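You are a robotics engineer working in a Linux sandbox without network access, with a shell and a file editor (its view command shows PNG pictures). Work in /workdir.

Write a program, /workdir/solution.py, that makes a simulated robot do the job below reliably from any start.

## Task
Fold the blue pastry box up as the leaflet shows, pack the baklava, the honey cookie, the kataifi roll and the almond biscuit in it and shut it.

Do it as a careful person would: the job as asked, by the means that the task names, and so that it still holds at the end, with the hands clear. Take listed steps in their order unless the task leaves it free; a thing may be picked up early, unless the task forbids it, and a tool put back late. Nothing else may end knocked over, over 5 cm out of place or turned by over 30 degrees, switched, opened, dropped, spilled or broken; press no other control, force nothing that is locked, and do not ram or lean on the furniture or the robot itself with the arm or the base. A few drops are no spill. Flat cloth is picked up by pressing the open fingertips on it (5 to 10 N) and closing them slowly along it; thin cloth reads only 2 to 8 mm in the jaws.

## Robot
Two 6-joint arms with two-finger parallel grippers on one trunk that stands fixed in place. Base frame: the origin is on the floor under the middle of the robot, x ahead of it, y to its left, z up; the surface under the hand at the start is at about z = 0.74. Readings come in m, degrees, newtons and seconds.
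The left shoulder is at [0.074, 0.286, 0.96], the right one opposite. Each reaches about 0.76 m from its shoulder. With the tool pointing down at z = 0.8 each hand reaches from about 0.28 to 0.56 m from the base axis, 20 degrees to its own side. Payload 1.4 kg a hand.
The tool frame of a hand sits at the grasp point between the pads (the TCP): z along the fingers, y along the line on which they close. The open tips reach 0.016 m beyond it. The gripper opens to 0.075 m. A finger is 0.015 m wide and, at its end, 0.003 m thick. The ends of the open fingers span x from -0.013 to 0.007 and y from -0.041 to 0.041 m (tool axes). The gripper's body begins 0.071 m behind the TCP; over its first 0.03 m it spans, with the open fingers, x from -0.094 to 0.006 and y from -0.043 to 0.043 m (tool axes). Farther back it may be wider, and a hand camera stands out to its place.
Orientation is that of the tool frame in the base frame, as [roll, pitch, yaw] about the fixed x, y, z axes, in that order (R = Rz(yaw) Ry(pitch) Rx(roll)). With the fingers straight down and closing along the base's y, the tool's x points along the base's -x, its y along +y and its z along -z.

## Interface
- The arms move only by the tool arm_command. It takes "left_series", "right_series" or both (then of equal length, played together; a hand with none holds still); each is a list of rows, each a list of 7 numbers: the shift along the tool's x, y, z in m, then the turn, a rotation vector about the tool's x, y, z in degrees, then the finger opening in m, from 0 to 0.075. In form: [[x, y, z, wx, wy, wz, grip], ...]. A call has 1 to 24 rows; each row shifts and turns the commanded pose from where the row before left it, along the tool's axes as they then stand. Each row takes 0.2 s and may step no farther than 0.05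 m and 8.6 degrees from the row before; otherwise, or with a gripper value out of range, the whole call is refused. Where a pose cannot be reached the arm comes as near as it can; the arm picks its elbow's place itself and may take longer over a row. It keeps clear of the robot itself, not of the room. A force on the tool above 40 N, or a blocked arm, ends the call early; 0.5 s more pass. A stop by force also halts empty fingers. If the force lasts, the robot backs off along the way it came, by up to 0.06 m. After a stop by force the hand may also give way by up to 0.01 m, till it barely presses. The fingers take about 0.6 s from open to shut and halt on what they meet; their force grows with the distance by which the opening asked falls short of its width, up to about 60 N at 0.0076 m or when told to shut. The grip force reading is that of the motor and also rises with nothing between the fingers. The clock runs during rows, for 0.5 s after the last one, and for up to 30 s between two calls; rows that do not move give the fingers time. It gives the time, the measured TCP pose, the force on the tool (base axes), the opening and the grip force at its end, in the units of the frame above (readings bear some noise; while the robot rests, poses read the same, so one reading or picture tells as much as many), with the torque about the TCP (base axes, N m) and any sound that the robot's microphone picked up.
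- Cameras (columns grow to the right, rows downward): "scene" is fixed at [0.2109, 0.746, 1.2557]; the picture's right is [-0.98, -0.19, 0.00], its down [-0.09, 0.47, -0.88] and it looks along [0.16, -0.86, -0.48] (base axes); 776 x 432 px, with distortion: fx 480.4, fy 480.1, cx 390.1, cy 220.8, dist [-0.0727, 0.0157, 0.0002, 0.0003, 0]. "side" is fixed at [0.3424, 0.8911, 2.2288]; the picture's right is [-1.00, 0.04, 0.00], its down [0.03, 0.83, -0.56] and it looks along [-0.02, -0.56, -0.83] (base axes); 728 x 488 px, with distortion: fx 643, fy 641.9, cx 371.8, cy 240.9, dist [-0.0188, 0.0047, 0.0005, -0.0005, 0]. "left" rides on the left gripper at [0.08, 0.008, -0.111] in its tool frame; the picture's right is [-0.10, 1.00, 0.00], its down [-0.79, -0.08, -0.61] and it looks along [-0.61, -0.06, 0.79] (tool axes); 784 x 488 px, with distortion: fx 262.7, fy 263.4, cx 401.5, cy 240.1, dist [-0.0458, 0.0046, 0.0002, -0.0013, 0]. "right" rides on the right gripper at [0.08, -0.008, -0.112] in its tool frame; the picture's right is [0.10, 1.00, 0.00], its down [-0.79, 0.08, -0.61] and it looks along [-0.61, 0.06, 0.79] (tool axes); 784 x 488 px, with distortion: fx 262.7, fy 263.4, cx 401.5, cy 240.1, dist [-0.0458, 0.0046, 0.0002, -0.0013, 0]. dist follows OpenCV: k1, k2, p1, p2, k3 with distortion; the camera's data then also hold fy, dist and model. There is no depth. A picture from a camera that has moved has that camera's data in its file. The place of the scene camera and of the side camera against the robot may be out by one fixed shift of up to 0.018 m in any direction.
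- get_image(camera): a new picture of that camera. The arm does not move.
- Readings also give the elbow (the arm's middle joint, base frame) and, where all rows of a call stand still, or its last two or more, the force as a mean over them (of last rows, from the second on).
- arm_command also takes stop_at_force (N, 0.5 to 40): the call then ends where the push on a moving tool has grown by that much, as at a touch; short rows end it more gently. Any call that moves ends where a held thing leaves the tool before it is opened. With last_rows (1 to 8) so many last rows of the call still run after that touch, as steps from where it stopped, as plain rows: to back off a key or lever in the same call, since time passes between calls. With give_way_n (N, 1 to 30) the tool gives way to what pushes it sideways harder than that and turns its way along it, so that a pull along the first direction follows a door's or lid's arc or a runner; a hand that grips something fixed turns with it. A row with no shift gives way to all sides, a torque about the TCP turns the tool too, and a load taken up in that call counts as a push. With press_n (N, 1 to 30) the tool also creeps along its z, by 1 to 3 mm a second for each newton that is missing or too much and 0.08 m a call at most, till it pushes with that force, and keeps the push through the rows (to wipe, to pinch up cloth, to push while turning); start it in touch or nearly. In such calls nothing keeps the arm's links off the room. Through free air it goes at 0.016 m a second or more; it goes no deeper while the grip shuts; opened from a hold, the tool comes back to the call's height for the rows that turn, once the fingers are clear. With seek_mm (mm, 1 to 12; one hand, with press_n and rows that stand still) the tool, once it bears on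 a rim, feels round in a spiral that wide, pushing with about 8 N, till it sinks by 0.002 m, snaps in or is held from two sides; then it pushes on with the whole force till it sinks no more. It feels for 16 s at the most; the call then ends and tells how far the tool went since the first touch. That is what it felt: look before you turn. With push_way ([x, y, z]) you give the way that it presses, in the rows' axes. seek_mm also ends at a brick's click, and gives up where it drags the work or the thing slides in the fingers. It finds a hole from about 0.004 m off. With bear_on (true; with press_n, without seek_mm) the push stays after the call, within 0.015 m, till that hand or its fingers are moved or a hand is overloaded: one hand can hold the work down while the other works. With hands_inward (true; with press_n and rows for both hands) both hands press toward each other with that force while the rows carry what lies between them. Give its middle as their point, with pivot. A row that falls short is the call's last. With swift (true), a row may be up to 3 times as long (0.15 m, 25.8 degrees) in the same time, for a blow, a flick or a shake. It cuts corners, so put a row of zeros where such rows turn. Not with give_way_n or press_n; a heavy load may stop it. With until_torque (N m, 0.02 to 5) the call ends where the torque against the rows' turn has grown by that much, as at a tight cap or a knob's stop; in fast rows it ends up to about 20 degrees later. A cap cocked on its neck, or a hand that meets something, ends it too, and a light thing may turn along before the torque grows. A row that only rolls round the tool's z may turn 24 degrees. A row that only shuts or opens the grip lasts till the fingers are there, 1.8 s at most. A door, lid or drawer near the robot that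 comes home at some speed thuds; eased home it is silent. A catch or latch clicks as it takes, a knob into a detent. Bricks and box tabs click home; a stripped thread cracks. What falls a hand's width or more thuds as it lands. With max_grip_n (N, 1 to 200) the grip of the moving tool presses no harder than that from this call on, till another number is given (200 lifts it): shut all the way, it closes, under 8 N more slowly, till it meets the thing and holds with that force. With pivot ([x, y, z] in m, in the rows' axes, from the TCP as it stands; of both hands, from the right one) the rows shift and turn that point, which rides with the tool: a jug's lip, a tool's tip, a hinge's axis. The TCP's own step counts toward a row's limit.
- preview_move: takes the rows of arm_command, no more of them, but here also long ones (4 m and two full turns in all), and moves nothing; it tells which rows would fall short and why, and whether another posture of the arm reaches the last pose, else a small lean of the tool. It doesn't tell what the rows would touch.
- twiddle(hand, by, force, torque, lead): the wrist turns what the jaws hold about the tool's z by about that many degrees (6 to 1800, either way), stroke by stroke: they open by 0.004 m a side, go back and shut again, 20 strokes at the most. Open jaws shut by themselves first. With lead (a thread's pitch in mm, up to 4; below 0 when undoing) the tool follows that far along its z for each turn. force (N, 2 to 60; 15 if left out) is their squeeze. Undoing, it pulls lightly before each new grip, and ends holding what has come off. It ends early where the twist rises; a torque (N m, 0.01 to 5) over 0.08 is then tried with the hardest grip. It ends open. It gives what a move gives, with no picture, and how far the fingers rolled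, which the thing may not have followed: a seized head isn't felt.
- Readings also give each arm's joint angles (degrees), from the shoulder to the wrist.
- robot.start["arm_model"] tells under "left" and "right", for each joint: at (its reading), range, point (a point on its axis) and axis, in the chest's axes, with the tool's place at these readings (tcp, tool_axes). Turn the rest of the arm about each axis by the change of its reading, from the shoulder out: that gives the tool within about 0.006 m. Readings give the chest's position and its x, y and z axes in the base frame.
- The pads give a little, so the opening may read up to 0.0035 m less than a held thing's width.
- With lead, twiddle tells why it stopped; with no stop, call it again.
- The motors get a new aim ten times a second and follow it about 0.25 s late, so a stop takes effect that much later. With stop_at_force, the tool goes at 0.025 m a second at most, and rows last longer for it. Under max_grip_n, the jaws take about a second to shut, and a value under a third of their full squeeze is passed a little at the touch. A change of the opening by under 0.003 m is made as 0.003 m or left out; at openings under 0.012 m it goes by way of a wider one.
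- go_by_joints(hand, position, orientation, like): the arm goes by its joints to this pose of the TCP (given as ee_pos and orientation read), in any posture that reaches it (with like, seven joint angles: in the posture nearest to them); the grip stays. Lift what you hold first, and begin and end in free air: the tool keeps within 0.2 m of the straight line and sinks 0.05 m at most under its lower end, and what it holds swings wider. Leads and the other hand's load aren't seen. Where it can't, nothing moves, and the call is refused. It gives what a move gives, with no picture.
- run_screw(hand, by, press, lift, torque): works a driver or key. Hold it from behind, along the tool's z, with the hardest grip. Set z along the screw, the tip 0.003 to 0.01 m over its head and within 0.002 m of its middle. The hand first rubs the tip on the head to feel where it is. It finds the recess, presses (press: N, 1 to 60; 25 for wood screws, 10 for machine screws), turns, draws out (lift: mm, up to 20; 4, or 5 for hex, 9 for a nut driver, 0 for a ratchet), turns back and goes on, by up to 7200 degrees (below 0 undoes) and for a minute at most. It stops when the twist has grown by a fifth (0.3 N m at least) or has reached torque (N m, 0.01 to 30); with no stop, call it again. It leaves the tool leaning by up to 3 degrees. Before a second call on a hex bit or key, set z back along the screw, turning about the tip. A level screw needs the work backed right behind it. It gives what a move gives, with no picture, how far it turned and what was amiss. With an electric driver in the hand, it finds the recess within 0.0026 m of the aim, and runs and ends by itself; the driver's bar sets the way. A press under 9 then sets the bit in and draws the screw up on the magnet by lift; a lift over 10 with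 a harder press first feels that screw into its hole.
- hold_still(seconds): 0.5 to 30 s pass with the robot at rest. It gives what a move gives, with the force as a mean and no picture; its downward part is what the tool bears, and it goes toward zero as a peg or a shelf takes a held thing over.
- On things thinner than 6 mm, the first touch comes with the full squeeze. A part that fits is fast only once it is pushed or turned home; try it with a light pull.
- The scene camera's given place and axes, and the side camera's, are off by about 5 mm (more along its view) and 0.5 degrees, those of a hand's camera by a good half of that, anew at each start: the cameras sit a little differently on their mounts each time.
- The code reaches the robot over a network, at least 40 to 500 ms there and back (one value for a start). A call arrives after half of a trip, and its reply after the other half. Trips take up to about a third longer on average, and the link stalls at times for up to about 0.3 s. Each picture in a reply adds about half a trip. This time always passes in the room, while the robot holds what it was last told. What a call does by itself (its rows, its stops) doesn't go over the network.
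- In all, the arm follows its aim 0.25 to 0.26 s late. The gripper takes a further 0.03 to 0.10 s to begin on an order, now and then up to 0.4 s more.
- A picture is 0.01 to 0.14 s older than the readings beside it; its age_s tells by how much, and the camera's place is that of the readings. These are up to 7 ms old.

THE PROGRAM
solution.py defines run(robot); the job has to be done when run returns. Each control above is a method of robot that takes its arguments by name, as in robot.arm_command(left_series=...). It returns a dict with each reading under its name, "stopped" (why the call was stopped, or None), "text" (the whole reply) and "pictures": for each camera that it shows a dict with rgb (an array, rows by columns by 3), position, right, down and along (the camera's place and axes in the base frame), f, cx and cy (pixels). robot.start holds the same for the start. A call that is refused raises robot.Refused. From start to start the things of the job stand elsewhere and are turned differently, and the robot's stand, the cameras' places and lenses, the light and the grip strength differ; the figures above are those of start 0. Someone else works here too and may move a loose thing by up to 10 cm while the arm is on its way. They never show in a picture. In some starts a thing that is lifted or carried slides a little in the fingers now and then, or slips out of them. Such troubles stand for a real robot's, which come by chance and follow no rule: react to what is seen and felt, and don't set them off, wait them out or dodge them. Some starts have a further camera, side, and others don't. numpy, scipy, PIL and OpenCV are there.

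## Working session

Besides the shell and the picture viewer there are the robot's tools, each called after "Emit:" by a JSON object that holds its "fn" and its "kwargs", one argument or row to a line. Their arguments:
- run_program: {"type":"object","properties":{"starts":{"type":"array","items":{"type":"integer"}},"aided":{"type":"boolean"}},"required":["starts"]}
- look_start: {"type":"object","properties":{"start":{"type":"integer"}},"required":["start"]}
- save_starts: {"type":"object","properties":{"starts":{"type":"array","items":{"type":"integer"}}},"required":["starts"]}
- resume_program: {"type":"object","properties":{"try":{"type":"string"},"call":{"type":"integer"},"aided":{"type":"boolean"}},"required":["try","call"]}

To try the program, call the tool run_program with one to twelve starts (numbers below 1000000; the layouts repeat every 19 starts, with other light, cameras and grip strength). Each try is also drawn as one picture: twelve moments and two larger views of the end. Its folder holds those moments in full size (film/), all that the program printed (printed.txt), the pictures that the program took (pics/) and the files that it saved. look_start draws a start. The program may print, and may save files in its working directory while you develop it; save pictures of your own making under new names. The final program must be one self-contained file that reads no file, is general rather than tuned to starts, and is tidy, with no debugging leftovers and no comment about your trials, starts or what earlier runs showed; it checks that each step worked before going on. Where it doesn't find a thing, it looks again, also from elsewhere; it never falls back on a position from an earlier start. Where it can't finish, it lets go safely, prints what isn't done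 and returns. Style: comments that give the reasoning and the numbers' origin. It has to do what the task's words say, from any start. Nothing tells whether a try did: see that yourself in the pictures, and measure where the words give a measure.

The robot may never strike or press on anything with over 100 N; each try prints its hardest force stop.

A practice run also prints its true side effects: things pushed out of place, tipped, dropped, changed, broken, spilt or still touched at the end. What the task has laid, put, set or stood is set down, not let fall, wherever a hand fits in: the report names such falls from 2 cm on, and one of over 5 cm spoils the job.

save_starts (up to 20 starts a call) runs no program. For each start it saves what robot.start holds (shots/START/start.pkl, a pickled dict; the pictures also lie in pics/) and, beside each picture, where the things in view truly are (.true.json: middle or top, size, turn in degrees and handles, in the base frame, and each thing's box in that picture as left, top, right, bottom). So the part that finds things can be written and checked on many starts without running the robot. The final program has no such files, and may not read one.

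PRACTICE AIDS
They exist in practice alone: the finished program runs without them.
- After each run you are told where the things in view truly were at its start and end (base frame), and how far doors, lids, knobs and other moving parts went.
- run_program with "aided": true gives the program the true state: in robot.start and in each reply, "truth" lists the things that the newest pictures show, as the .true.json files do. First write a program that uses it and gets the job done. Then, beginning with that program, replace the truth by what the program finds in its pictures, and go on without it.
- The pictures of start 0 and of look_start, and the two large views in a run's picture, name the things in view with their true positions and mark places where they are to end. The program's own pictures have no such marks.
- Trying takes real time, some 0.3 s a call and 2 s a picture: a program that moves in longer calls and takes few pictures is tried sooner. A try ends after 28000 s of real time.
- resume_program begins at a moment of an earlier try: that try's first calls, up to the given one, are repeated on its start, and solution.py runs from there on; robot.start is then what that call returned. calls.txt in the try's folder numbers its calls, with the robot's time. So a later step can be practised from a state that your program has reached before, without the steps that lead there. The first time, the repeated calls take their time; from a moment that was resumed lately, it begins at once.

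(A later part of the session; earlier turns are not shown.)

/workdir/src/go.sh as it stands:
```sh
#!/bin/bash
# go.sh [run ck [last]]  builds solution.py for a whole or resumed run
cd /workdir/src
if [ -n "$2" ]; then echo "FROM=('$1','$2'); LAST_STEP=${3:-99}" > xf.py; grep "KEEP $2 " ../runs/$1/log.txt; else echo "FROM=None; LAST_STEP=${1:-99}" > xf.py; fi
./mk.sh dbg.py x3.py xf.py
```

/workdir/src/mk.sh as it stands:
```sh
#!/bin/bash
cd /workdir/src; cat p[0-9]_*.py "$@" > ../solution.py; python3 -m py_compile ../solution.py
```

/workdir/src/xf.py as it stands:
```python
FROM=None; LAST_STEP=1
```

```bash
cd /workdir/src && cat p6_*.py p7_*.py; cat dbg.py x3.py
```

```text
# ---------------------------------------------------------------- pastries

PIXEL = 0.002                           # of the maps in which pastries are sought
FOOD_LEVEL = 0.018                      # halfway up what shows above the paper case


class Pastry:
    """A pastry's foot, the direction of its long side, and how plainly it was seen."""

    def __init__(self, place, yaw, contrast, colours):
        self.place, self.yaw, self.contrast = place, yaw, contrast
        self.paleness, self.brightness, self.redness = colours[0], colours[1], colours[3] / max(colours[2], 0.1)
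        self.doubted = self.packed = False

    def distance(self, other):
        return np.linalg.norm((self.place - other.place)[:2])


def square(half):
    side = np.arange(-int(half / PIXEL), int(half / PIXEL) + 1) * PIXEL
    return np.stack(np.meshgrid(side, side, indexing='ij'), -1)


def oval(points, yaw, length, width):
    """Which points lie in a box with rounded corners about the origin."""
    return (abs(points @ rot(Z, yaw)[:2, :2] / [length / 2, width / 2]) ** 3).sum(-1) < 1


def least_warm(views, points):
    """Each point's colours in the view where it is least warm (the wood's warmth being 1,
    unseen points' 9). That removes glare, and warm things at other levels."""
    layers = []
    for view in views:
        view.locate()
        colours, pixels = view.colours(), view.project(points)
        colours[..., 2:] /= np.median(colours[is_wood(colours), 2]) if is_wood(colours).any() else 90
        layers.append(sample(cv2.GaussianBlur(colours, (0, 0), 0.8), pixels))
        clear = 1 - cv2.dilate(view.own_hand(), np.ones((17, 17))).astype(np.float32)
        layers[-1][sample(clear, pixels) < 0.99, 2] = 9
    layers = np.array(layers)
    return np.take_along_axis(layers, layers[..., 2:3].argmin(0)[None], 0)[0]


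def pastry_scores(warmth, yaw):
    """By how much a pastry-sized core is warmer than what is on each side of it: its
    case with the dark gap inside, or else the dish."""
    def mean(part):
        return cv2.filter2D(warmth, -1, (part / part.sum()).astype(np.float32))

    near = square(0.037)
    along, across = np.moveaxis(near @ rot(Z, yaw)[:2, :2], 2, 0)
    sector = (np.degrees(np.arctan2(1.7 * across, along)) + 30) % 360 // 60
    core, *rims = [oval(near, yaw, 0.04 + more, 0.017 + more) for more in (0, 0.012, 0.02, 0.029)]
    around = [np.minimum(*[mean(outer & ~inner & (sector == i)) for inner, outer in zip(rims, rims[1:])])
              for i in range(6)]
    return np.minimum(mean(core & (along > 0)), mean(core & (along < 0))) - np.sort(around, 0)[-2:].mean(0)


def find_pastries(views, middle, reach):
    """The pastries within reach of a point at their foot's level, the plainest first."""
    cells = square(reach + 0.04)
    colours = least_warm(views, middle + np.dstack([cells, np.full(cells.shape[:2], FOOD_LEVEL)]))
    seen = colours[..., 2] < 9
    warmth = np.where(seen, np.clip(colours[..., 2], 0, 1), 0.5).astype(np.float32)
    scores = np.array([pastry_scores(warmth, yaw) for yaw in range(0, 180, 10)])
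    best, found = scores.max(0) * seen * (abs(cells) < reach).all(2), []
    while best.max() > 0.15:
        cell = np.unravel_index(best.argmax(), best.shape)
        at, yaw = cells[cell], 10 * scores.argmax(0)[cell]
        level = np.median(warmth[oval(cells - at, yaw, 0.04, 0.017)]) - 0.5 * best[cell]
        for _ in range(3):
            blob = oval(cells - at, yaw, 0.062, 0.038) & (warmth > level)
            at, (x, y) = cells[blob].mean(0), np.linalg.eigh(np.cov(cells[blob].T))[1][:, 1]
            yaw = np.degrees(np.arctan2(y, x))
        # A strip of bare table between two things goes on beyond a pastry's size.
        leak = (warmth > level)[oval(cells - at, yaw, 0.072, 0.048) & ~oval(cells - at, yaw, 0.064, 0.04)].mean()
        found.append(Pastry(middle + [*at, 0], yaw, best[cell] * (1 - min(leak, 0.7)), np.median(colours[blob], 0)))
        best[oval(cells - at, yaw, 0.09, 0.06) | oval(cells - cells[cell], 0, 0.02, 0.02)] = 0
    return sorted(found, key=lambda pastry: -pastry.contrast)


# ------------------------------------------------------- packing and shutting

PASTRIES = ['baklava', 'honey cookie', 'kataifi roll', 'almond biscuit']
DISH = np.array([0.19, 0.125])          # along and across the line through its two pastries
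DISH_LEVEL = 0.005                      # a dish's well, above the table
GRIP_LEVEL = 0.018                      # the pads above a pastry's foot: the tips then clear the dish
SOFT_GRIP = 4                           # food dents from 7 N on

# Each hand's places (u, v) in the box. The row is staggered, so that a finger never
# has to go into the 7 mm between two pastries. The further two are the other hand's.
SLOTS = [(0.022, 0.02), (0.061, -0.014), (-0.022, 0.02), (-0.061, -0.014)]

# Balls that cover a hand behind its fingers: their middles in tool axes, and radii.
HULL = np.array([(0.09, 0, -0.12, 0.028), (0.04, 0, -0.125, 0.02), (-0.044, 0, -0.12, 0.035), (-0.044, 0, -0.19, 0.04)]
                + [(x, y, -0.07, 0.02) for x in (-0.08, -0.005) for y in (-0.035, 0.035)])


class Packer(Folder):
    """Finds the pastries, sets them in the box and shuts it."""

    def __init__(self, robot):
        super().__init__(robot)
        self.pastries, self.filled, self.fixtures = {}, [], None

    def list_pastries(self):
        """Takes the four plainest on both sides of the box, and tells them by colour."""
        views, level = self.overview, self.carton.place[2] + DISH_LEVEL
        for out in (0.34, 0.42, None):
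            found = sorted((pastry for side in (1, -1) for pastry in find_pastries(
                [view for view in views if view.arm.side == side], np.array([0.44, -0.39 * side, level]), 0.26)),
                key=lambda pastry: -pastry.contrast)[:4]
            if len(found) == 4 and found[3].contrast > 0.27:
                break
            if not out:
                raise Trouble('there are not four pastries in sight')
            views = self.views([(0.33, out, 0.2, (0, 0, 0)), (0.43, out, 0.19, (55, 10, 0)), (0.47, out, 0.19, (-25, 15, 0))])
        rims = GRID[(self.table.room < 0) & (self.table.room > -1.5 * CELL) & (GRID[..., 0] > 0.2)]
        self.fixtures = rims[cdist(rims, [pastry.place[:2] for pastry in found]).min(1) > 0.11]    # not the dishes
        for index, mark in ((3, 'paleness'), (1, 'redness'), (0, 'brightness'), (2, 'contrast')):
            self.pastries[PASTRIES[index]] = found.pop(np.argmax([getattr(pastry, mark) for pastry in found]))

    def hazard(self, ways):
        """Zero if these waypoints keep clear of joint limits, the robot's trunk and
        shoulder, the carton, and things that may be tall; else the more, the worse."""
        path, margin = trace(ways[0].arm, ways)
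        balls = np.vstack([way.tcp() + HULL[:, :3] @ way.turn.T for way, _ in path])
        (x, y, z), radii = balls.T, np.tile(HULL[:, 3], len(path))
        room = np.minimum(np.hypot(x - 0.074, abs(y) - 0.286) - 0.06,
                          cdist(balls, self.carton.place + self.carton.edges() @ self.carton.axes.T).min(1)) - radii
        room = np.r_[room, [0.004 + trunk_room(guard_balls(*way.arm.chain(q)[:2])) for way, q in path]]
        beside = cdist(balls[:, :2], self.fixtures).min(1, initial=1) + 0.25 * (z - self.carton.place[2]) - radii
        return 0.2 * max(2 - margin, 0) + 300 * max(0.008 - room.min(), 0) + np.clip(20 * (0.015 - beside.min()), 0, 0.6)

    def seek(self, hand, pastry):
        """Looks for a pastry from three sides, up to 13 cm around its last place.
        Tells whether it has moved."""
        x, out, views = pastry.place[0], np.clip(-hand.side * pastry.place[1], 0.1, 0.44), []
        self.move(hand.here(max(self.carton.place[2] + 0.15 - hand.arm.way.point[2], 0) * Z))
        for yaw in (-30, 15, 65):
            poses = [hand.over_table(max(x - short, 0.3), out, 0.17, (yaw, pitch, 0))
                     for short, pitch in ((0, 0), (0.04, 8), (0.08, 20), (0.14, 25), (0.2, 25), (-0.06, -12))]
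            self.move(poses[np.argmin([self.hazard([pose]) + 0.1 * i for i, pose in enumerate(poses)])])
            views.append(View(self.robot, hand.arm))
        others = [other for other in self.pastries.values() if other is not pastry]
        found = [seen for seen in find_pastries(views, pastry.place, 0.13)
                 if min(map(seen.distance, others)) > 0.02 and abs(seen.paleness - pastry.paleness) < 0.12]
        if not found:
            raise Trouble('a pastry is not to be seen')
        moved, pastry.place, pastry.yaw = pastry.distance(found[0]) > 0.007, found[0].place, found[0].yaw
        return moved

    def plan_grip(self, hand, pastry):
        """The waypoints beside the box, above the pastry and on its long sides, and the
        hand's pitch. The jaws turn a pastry that lies up to 25 degrees askew in them."""
        u = ((pastry.place - self.carton.place) @ self.carton.axes)[0]
        level = self.carton.place[2] + (0.063 if abs(u) > 0.17 else 0.09)      # over its neighbour, or over the walls
        near = [(other.place - pastry.place + along * rot(Z, other.yaw) @ U) @ rot(Z, pastry.yaw)
                for other in self.pastries.values() if other is not pastry for along in (-0.012, 0, 0.012)]
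        # The neighbour is 16 mm thick about those points, and a finger needs 8 mm.
        gap = np.clip(2 * (min([abs(y) for x, y, _ in near if abs(x) < 0.03] + [1]) - 0.024), 0.044, 0.056)
        plans = []
        for yaw, twist, pitch in itertools.product((0, 180), (0, -25, 25), (28, 20, 36, 10, 0)):
            grip = Way(hand.arm, pastry.place + GRIP_LEVEL * Z, tool(pastry.yaw + yaw + twist, pitch), gap, spot=PAD, rows=2)
            ways = [hand.way((0.17, -0.015, level - self.carton.place[2]), lean(0, max(pitch, 22)), gap, spot=PAD),
                    grip.but(point=np.r_[grip.point[:2], level], rows=1), grip]
            plans.append((self.hazard(ways[1:]) + 0.025 * (abs(twist) + abs(pitch - 28)), ways, pitch))
        return min(plans, key=lambda plan: plan[0])[1:]

    def reach_for(self, hand, pastry):
        """Brings the open hand above the pastry and sees that it is still there. That last
        look is along the pastry, so it can only better the aim sideways."""
        for attempt in range(4):
            settled = pastry.doubted and not self.seek(hand, pastry) and attempt > 0
            pastry.doubted = True
            self.move(hand.way((0.19, -0.015, 0.13), lean(0, 25), 0.056, spot=PAD))
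            (beside, above, grip), pitch = self.plan_grip(hand, pastry)
            self.move(above.but(point=above.point + 0.02 * Z), above)
            for seen in find_pastries([View(self.robot, hand.arm)], pastry.place, 0.025)[:1]:
                if seen.distance(pastry) < 0.011:
                    across = grip.turn[:, 1]
                    grip.point, settled = grip.point + 0.7 * across * (across @ (seen.place - pastry.place)), True
            if settled:
                return beside, above, grip, pitch
        raise Trouble('the pastry does not stay where it is seen')

    def pack(self, name):
        """Carries a pastry low over the table, should it slip, and sets it down in the box."""
        pastry = self.pastries[name]
        hand = self.hands[1 if pastry.place[1] < self.carton.place[1] else -1]
        arm, (u, v) = hand.arm, next((u, v) for u, v in SLOTS if (hand.side * u, v) not in self.filled)
        beside, above, grip, pitch = self.reach_for(hand, pastry)
        self.move(grip.but(point=grip.point + 0.012 * Z, rows=1), grip, max_grip_n=SOFT_GRIP)
        self.move(grip.but(gap=0, rows=1), grip.but(gap=0))
        for _ in range(5):              # so softly, the jaws may take seconds to shut
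            width = arm.width
            self.wait(0.6)
            if arm.width > width - 0.001 and width < 0.043:
                break

        def over(z, share=1, rows=1):   # the hand leans away from the lid, and a little from the end wall
            return hand.way((u, share * v, z), face(0, -4 * (u > 0.04), max(pitch, 22)), spot=PAD, rows=rows)

        # It is let go 3 mm above the floor, so as never to be pressed on it.
        down = 2 * HALF_CARD + GRIP_LEVEL + 0.003 + 0.024 * cos_sin(max(22 - pitch, 0))[1]
        above, beside, self.rig.carrying = above.but(gap=0), beside.but(gap=0), True
        try:
            for leg in ([], [above.but(rows=3)], [beside], [hand.way((0.15, -0.015, 0.092), lean(0, max(pitch, 22)), spot=PAD),
                                                            over(0.092, 0), over(0.06, 0.3), over(0.05), over(down, rows=4)]):
                if leg:
                    self.move(*leg)
                if not 0.02 < arm.width < 0.043:
                    raise Trouble('the %s is not in the fingers' % name)
        except Trouble:
            if 0.02 < arm.width < 0.043:
                self.move(hand.here(max(above.point[2] - arm.way.point[2], 0) * Z, gap=0), above, grip.but(gap=0, rows=3))
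            raise
        finally:
            pastry.place[:2], self.rig.carrying = arm.way.point[:2], False
            gap = np.clip(arm.width + 0.007, 0.036, 0.075)
            self.move(hand.here(gap=gap), hand.here(gap=gap, rows=2), hand.here(0.03 * Z, gap=gap, rows=3))
        self.move(hand.here((0, -0.02 - v, 0.04)), hand.way((u, -0.02, 0.15), lean(0, 10), 0.075))
        pastry.yaw = self.carton.yaw
        if any(seen.distance(pastry) < 0.016 for seen in find_pastries([View(self.robot, arm)], pastry.place, 0.025)):
            pastry.packed = True
            self.filled.append((hand.side * u, v))

    def shut_lid(self):
        """The right hand's rear finger swings the lid forward. Its front finger then bends
        the tuck flap in and steers it behind the front wall, and the rear one presses the
        lid home. The left hand holds the box by the top of its end wall."""
        right, left, half = self.right, self.left, 44

        def on_lid(lid, out, roll, push, gap=0.075, off=HALF_CARD, rise=0, rows=1):
            top = Panel('lid', 90, lid)
            return right.way(top.at(-0.01, out, -off) + rise * Z, face(90, roll, 30), gap, -1, push * top.inward, rows=rows)

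        def on_tuck(lid, tuck, roll, share, play, out=0.032):
            """With the force that balances the moments of both creases."""
            top, flap = Panel('lid', 90, lid), Panel('tuck', 90, lid, tuck)
            point = flap.at(-0.01, out, -0.001)
            force = np.linalg.solve([np.cross(U, point - panel.origin)[1:] for panel in (top, flap)],
                                    [0.07, share * np.interp(tuck, [55, 65, 108], [0, 0.022, 0.072])])
            gap = ((point - flap.origin) @ top.inward + play) / cos_sin(lid + roll)[0]
            return right.way(point, face(90, roll, 30), gap, 1, (0, *force))

        def on_end(rise, push=0, rows=1):       # the outer fingertip hooks over the wall's edge
            return left.way((0.0965, 0, 0.052 + rise), face(0, 35, 30), 0.005, 1, -push * Z, rows=rows)

        start = self.angles['lid']
        self.move(left.way((0.15, -0.04, 0.11), lean(45, 35), 0.02), left.way((0.12, 0, 0.09), face(0, 35, 30), 0.02),
                  on_end(0.014), right.way((0.12, 0, 0.22), lean(70, 30), 0.075))
        self.glance()
        self.move(on_end(0.006), on_end(0, rows=2), on_end(0, 3, 2), on_end(0, 9, 3))
        if self.rig.script is None and np.linalg.norm(left.arm.miss()) > 0.015:
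            raise Trouble('the finger slid off the end wall')
        if start < 58:                  # beyond that, the tuck flap is in already
            self.move(on_lid(start, 0.095, -5, 0, off=0.022, rise=0.07), on_lid(start, 0.095, -5, 0, off=0.022))
            self.move(*[on_lid(lid, 0.09, np.interp(lid, [0, half], [-5, 18]), 0.9) for lid in steps(start, half, 9)],
                      on_lid(half, 0.09, 18, 0.9, 0.043, rows=4), on_lid(half, 0.09, 18, 0.9, 0.043), max_grip_n=10)
            self.move(*[on_tuck(half, tuck, np.interp(tuck, [61, 115], [4, -20]), 1, 0.003) for tuck in steps(55, 115, 9)])
            self.move(*[on_tuck(lid, 115, np.interp(lid, [half, 66], [-20, -32]), 0.2, 0.001) for lid in steps(half, 62, 6)])
            self.move(on_tuck(66, 115, -32, 0.2, 0.001), on_tuck(71, 112, -28, 0.2, 0.001, 0.028))
        else:
            self.move(on_lid(start, 0.078, -8, 0, 0.05, rise=0.04))
        self.move(on_lid(73, 0.078, -8, 1, 0.036, rows=3), on_lid(82, 0.078, 0, 1.5, 0.05, rows=3),
                  on_lid(90, 0.078, 0, 2, 0.05, rows=2), on_lid(90, 0.078, 0, 5, 0.05, rows=2))
        self.wait(3)
        self.angles.update({'lid': 89, 'tuck': 90, 'left wing': 90, 'right wing': 90})

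    def hover(self):
        """Where packing takes the hands nearest to the trunk."""
        self.move(*[hand.way((0.061, -0.014, 0.02), lean(0, 36), spot=PAD) for hand in self.hands.values()])

    def jobs(self):
        packing = [Step('pack the ' + name, partial(self.pack, name), ((-10, 10), 0.43, 0), ['lid'],
                        lambda name=name: name in self.pastries and self.pastries[name].packed, self.hover)
                   for name in PASTRIES]
        return self.folds() + packing + [Step('shut the lid', self.shut_lid, ((-10, 5), 0.42, 0), ['lid', 'tuck'],
                                              lambda: min(self.angles['lid'], self.angles['tuck'] + 5) > 84)]

    def free_blank(self):
        """A dish may stand on the blank's edge and would ride along with it. A fingertip then
        holds that dish on its far side while the blank is drawn out by 5 cm."""
        carton = self.carton
        outline = np.vstack([carton.place + carton.edges() @ carton.axes.T, *carton.corners()])
        for one, other in itertools.combinations(self.pastries.values(), 2):
            middle, along = (one.place + other.place) / 2, (one.place - other.place) / one.distance(other)
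            across, away = np.cross(Z, along), (carton.place - middle) * [1, 1, 0]
            if one.distance(other) < 0.1 and (abs((outline - middle) @ np.c_[along, across]) < DISH / 2).all(1).any():
                hand = self.hands[1 if away[1] > 0 else -1]
                hold = hand.over_table(0, 0, 0, (90, 12, 12)).but(
                    point=middle - 0.03 * np.sign(across @ away) * across, gap=0, force=-6 * Z, rows=2)
                self.drag([Carton(carton.place + 0.01 * i * away / np.linalg.norm(away), carton.yaw) for i in range(6)], hold)
                return self.survey()

    def prepare(self, first):
        """Calibrates from high up, slides the blank to the first step's place, and calibrates
        there. The better calibration then places the pastries anew."""
        self.survey()
        self.list_pastries()
        self.free_blank()
        self.place(first.action, *first.reach)
        self.calibrate(LOW_POSES, self.carton.place[1], (0.006, 1.2))
        self.list_pastries()


def run(robot):
    packer = Packer(robot)
    left = packer.jobs()
    try:
        packer.prepare(left[0])
        while left:
            packer.attempt(left[0])
            left.pop(0)
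        print('The box is folded, packed and shut.')
    except (Trouble, robot.Refused) as trouble:
        print('Gave up: %s. Not done: %s.' % (trouble, ', '.join(step.name for step in left)))
        try:
            packer.let_go()
        except (Trouble, robot.Refused) as trouble:
            print('The hands could not be lifted clear: %s.' % trouble)


# ======================================================= development only
import pickle, time, traceback, os, glob
np.set_printoptions(precision=4, suppress=True, linewidth=200)
LOG = open('log.txt', 'w')
def say(*a): LOG.write(' '.join(map(str, a)) + '\n'); LOG.flush()
def I(x, k=1): return np.round(np.array(x) * k).astype(int).tolist()
SHORT = {n: ''.join(w[0] for w in n.split()) + ('' if ' ' in n else n[1]) for n in NAMES}
class Spy:
    """records every reply (pictures stay in pics/) and keeps the newest truth"""
    def __init__(s, robot, n=0):
        s.r, s.start, s.n, s.rec, s.truth, s.Refused = robot, robot.start, n, [], {}, getattr(robot, 'Refused', Exception)
        s.gauge, s.fresh, s.said, s.clock = None, set(), {}, 0; s.note('start', robot.start)
    def note(s, name, r):
        if name in ('start', 'get_image'): s.fresh = s.fresh | {t['name'] for t in r.get('truth') or []}
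        else: s.fresh = set()
        for t in r.get('truth') or []: s.truth[t['name']] = t
        s.clock = r.get('clock', s.clock)
        s.rec.append((name, {k: ({c: {a: b for a, b in p.items() if a != 'rgb'} for c, p in v.items()} if k == 'pictures' else v) for k, v in r.items()}))
        if r.get('stopped'): say('  STOP', s.n, str(r['stopped'])[:110])
        if 'heard' in r.get('text', ''): say('  ', s.n, re.findall('heard:.*', r['text']))
    def __getattr__(s, name):
        if name.startswith('__'): raise AttributeError(name)
        def call(**k):
            r = getattr(s.r, name)(**k); s.n += 1; s.note(name, r); return r
        return call
    def save(s): pickle.dump(s.rec, open('rec.pkl', 'wb'))
def true_carton(spy):
    t = spy.truth.get('blue pastry box')
    if not t: return None
    a = np.radians(t['yaw']); num = den = 0; ang = dict.fromkeys(NAMES, 0.0); fresh = set()
    for n, x in spy.truth.items():
        if 'now' in x and n.startswith('blue pastry box '):
            k = n[16:]; key = k.replace('lid wing', 'wing').replace('wall top', 'top').replace(' wall', '').replace(' flap', ''); ang[key] = x['now']
            if n in spy.fresh: fresh.add(key)
            r0 = {'left outer wall': (-0.1005, 0), 'right outer wall': (0.1005, 0), 'front wall': (0, -0.0535), 'back wall': (0, 0.0535)}.get(k)
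            if r0 and n in spy.fresh:
                r0 = rot(Z, t['yaw'])[:2, :2] @ r0; e = np.array(x['pivot'][:2]) - t['centre'][:2] - r0; num += r0[0] * e[1] - r0[1] * e[0]; den += r0 @ r0
    c = Carton([*t['centre'][:2], 0.74], wrap(np.degrees(a + num / (den + 0.01)) + 90), ang); c.fresh = fresh
    return c
def gauged(spy, p):
    (t, ty), (m, my) = spy.gauge; return m + rot(Z, my - ty) @ (np.r_[p[:2], t[2]] - t)
def versus(b):
    T = true_carton(b.robot); c = b.carton
    if T is None or b.robot.gauge is None: return 'at %s %.1f %s' % (I(c.place[:2], 1e3), c.yaw, ' '.join('%s%d' % (SHORT[n], a) for n, a in c.angles.items() if abs(a) > 5))
    (t, ty), (m, my) = b.robot.gauge
    return 'at %s %.1f err %s %.1f  %s' % (I(c.place[:2], 1e3), c.yaw, I((c.place - gauged(b.robot, T.place))[:2], 1e3), wrap(c.yaw - T.yaw - my + ty),
        ' '.join('%s%.0f%s' % (SHORT[n], c.angles[n], '/%.0f' % T.angles[n] if n in T.fresh else '') for n in NAMES if abs(c.angles[n] - b.robot.said.get(n, 0)) > 6 or (n in T.fresh and abs(T.angles[n] - c.angles[n]) > 6)))
def watch(cls, name, after):
    f = getattr(cls, name)
    def g(s, *a, **k):
        r = f(s, *a, **k); after(s, r, *a, **k); return r
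    setattr(cls, name, g)
LAST = [None]
watch(Fit, 'refine', lambda f, r, *a: LAST.__setitem__(0, f))
def on_fit(b, ok, views, loose, reach):
    f = LAST[0]
    say(' look%d' % len(views) if ok < GOOD_FIT else ' NOFIT%d' % len(views), b.robot.n, 'm%d/%.0f' % (f.matches, f.misfit() * 1e3), versus(b)); b.robot.said = dict(b.angles)
def prior(f):
    def g(b, views, loose, reach):
        b.robot.rec.append(('fit', dict(n=len(views), loose=loose, reach=reach, carton=vars(b.carton.copy()), views=[(v.exerted, v.width, v.slack) for v in views if v], errors={k: a.errors.copy() for k, a in b.rig.arms.items()}, gauge=b.robot.gauge))); return f(b, views, loose, reach)
    return g
Bench.fit = prior(Bench.fit)
def keep(b, name):
    say('KEEP', name, b.robot.n, 't=%.0f' % b.robot.clock)
    pickle.dump(dict(arms={k: {**vars(a), 'way': {**vars(a.way), 'arm': None}} for k, a in b.rig.arms.items()}, carton=vars(b.carton), table=vars(b.table), gauge=b.robot.gauge, n=b.robot.n,
        more={k: {n: vars(p) for n, p in v.items()} if k == 'pastries' else v for k, v in vars(b).items() if k in ('tabs', 'rigid', 'filled', 'pastries', 'fixtures')}), open('ck_%s.pkl' % name, 'wb'))
def restore(robot, cls, run, name):
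    d = pickle.load(open('/workdir/runs/%s/ck_%s.pkl' % (run, name), 'rb')); first = pickle.load(open('/workdir/shots/0/start.pkl', 'rb'))
    spy = Spy(robot, d['n']); spy.start = first; b = cls(spy); spy.gauge = d['gauge']
    for k, a in b.rig.arms.items(): vars(a).update(d['arms'][k]); a.way = Way(**{**d['arms'][k]['way'], 'arm': a})
    b.carton.place, b.carton.yaw = d['carton']['place'], d['carton']['yaw']; b.angles.update(d['carton']['angles']); vars(b).update(d['more'])
    b.pastries = {n: (lambda p: (vars(p).update(v), p)[1])(Pastry.__new__(Pastry)) for n, v in b.pastries.items()}; b.overview = [None] * len(b.pastries)
    b.table = Table.__new__(Table); vars(b.table).update(d['table']); spy.rec.append(('restore', d)); return b
print = say
def on_cal(b, views, *a):
    T = true_carton(b.robot); say(' cal', len(b.calibration.sights), I(b.carton.place, 1e3), round(b.carton.yaw, 1), T and (I(b.carton.place - T.place, 1e3), round(wrap(b.carton.yaw - T.yaw), 1)))
    if T: b.robot.gauge = (T.place, T.yaw), (b.carton.place.copy(), b.carton.yaw)
watch(Bench, 'fit', on_fit); watch(Bench, 'calibrate', on_cal)
watch(Bench, 'slide', lambda b, r, route: say(' slid', len(route), 'to', I(b.carton.place[:2], 1e3), b.carton.yaw, 'goal', I(route[-1] * [1e3, 1e3, 1])))
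SPY = [None]
_fp = find_pastries
def find_pastries(views, middle, reach):
    found = _fp(views, middle, reach); spy = SPY[0]; out = []
    for p in found[:4]:
        d = [(np.linalg.norm((p.place - gauged(spy, spy.truth[n]['centre']))[:2]), n) for n in PASTRIES if n in spy.truth and spy.gauge]
        e, n = min(d) if d else (1, '')
        out.append('%s %s %d' % (n[:3], I((p.place - gauged(spy, spy.truth[n]['centre']))[:2], 1e3), wrap(p.yaw - spy.truth[n]['yaw'] - spy.gauge[1][1] + spy.gauge[0][1], 180)) if e < 0.03 else '?%s %d' % (I(p.place[:2], 1e3), p.yaw))
        out[-1] += ' c%.2f' % p.contrast
    say(' find%d' % len(views), spy.n, ' | '.join(out)); return found
_init = Spy.__init__
def init(s, *a): _init(s, *a); SPY[0] = s
Spy.__init__ = init
watch(Packer, 'plan_grip', lambda b, r, hand, p: say(' plan', I(p.place[:2], 1e3), 'yaw', round(wrap(p.yaw, 180)), 'tool', round(np.degrees(np.arctan2(-r[0][2].turn[0, 1], r[0][2].turn[1, 1]))), 'pitch', r[1], 'gap', I(r[0][2].gap, 1e3), 'haz %.2f' % b.hazard(r[0][1:])))
watch(Packer, 'list_pastries', lambda b, r: say(' listed', *['%s %s' % (n[:3], I(p.place[:2], 1e3)) for n, p in b.pastries.items()]))
def on_pack(b, r, name):
    t, T = b.robot.truth.get(name), true_carton(b.robot)
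    if t: say(' in box', name, I((t['centre'] - T.place) @ T.axes, 1e3), round(wrap(t['yaw'] - T.yaw, 180)), t.get('tilt', ''))
watch(Packer, 'pack', on_pack)
def go(b,first=0,last=99):
    for i,step in enumerate(b.jobs()):
        if first<=i<=last: keep(b,str(i)); say('#',step.name); b.attempt(step)
    keep(b,str(min(last,i)+1))
def run(robot):
    b=restore(robot,Packer,*FROM) if FROM else Packer(Spy(robot))
    try:
        if not FROM: b.prepare(b.jobs()[0])
        elif not b.overview: b.overview=b.views(HIGH_POSES[1:]); b.inspect(*(['back','front'] if int(FROM[1])<5 else []))
        go(b,int(FROM[1]) if FROM else 0,LAST_STEP)
    except Exception: say(traceback.format_exc()[-500:])
    finally: b.robot.save()
```

```bash
cd /workdir/src && ./go.sh
```

```text
(no output)
```

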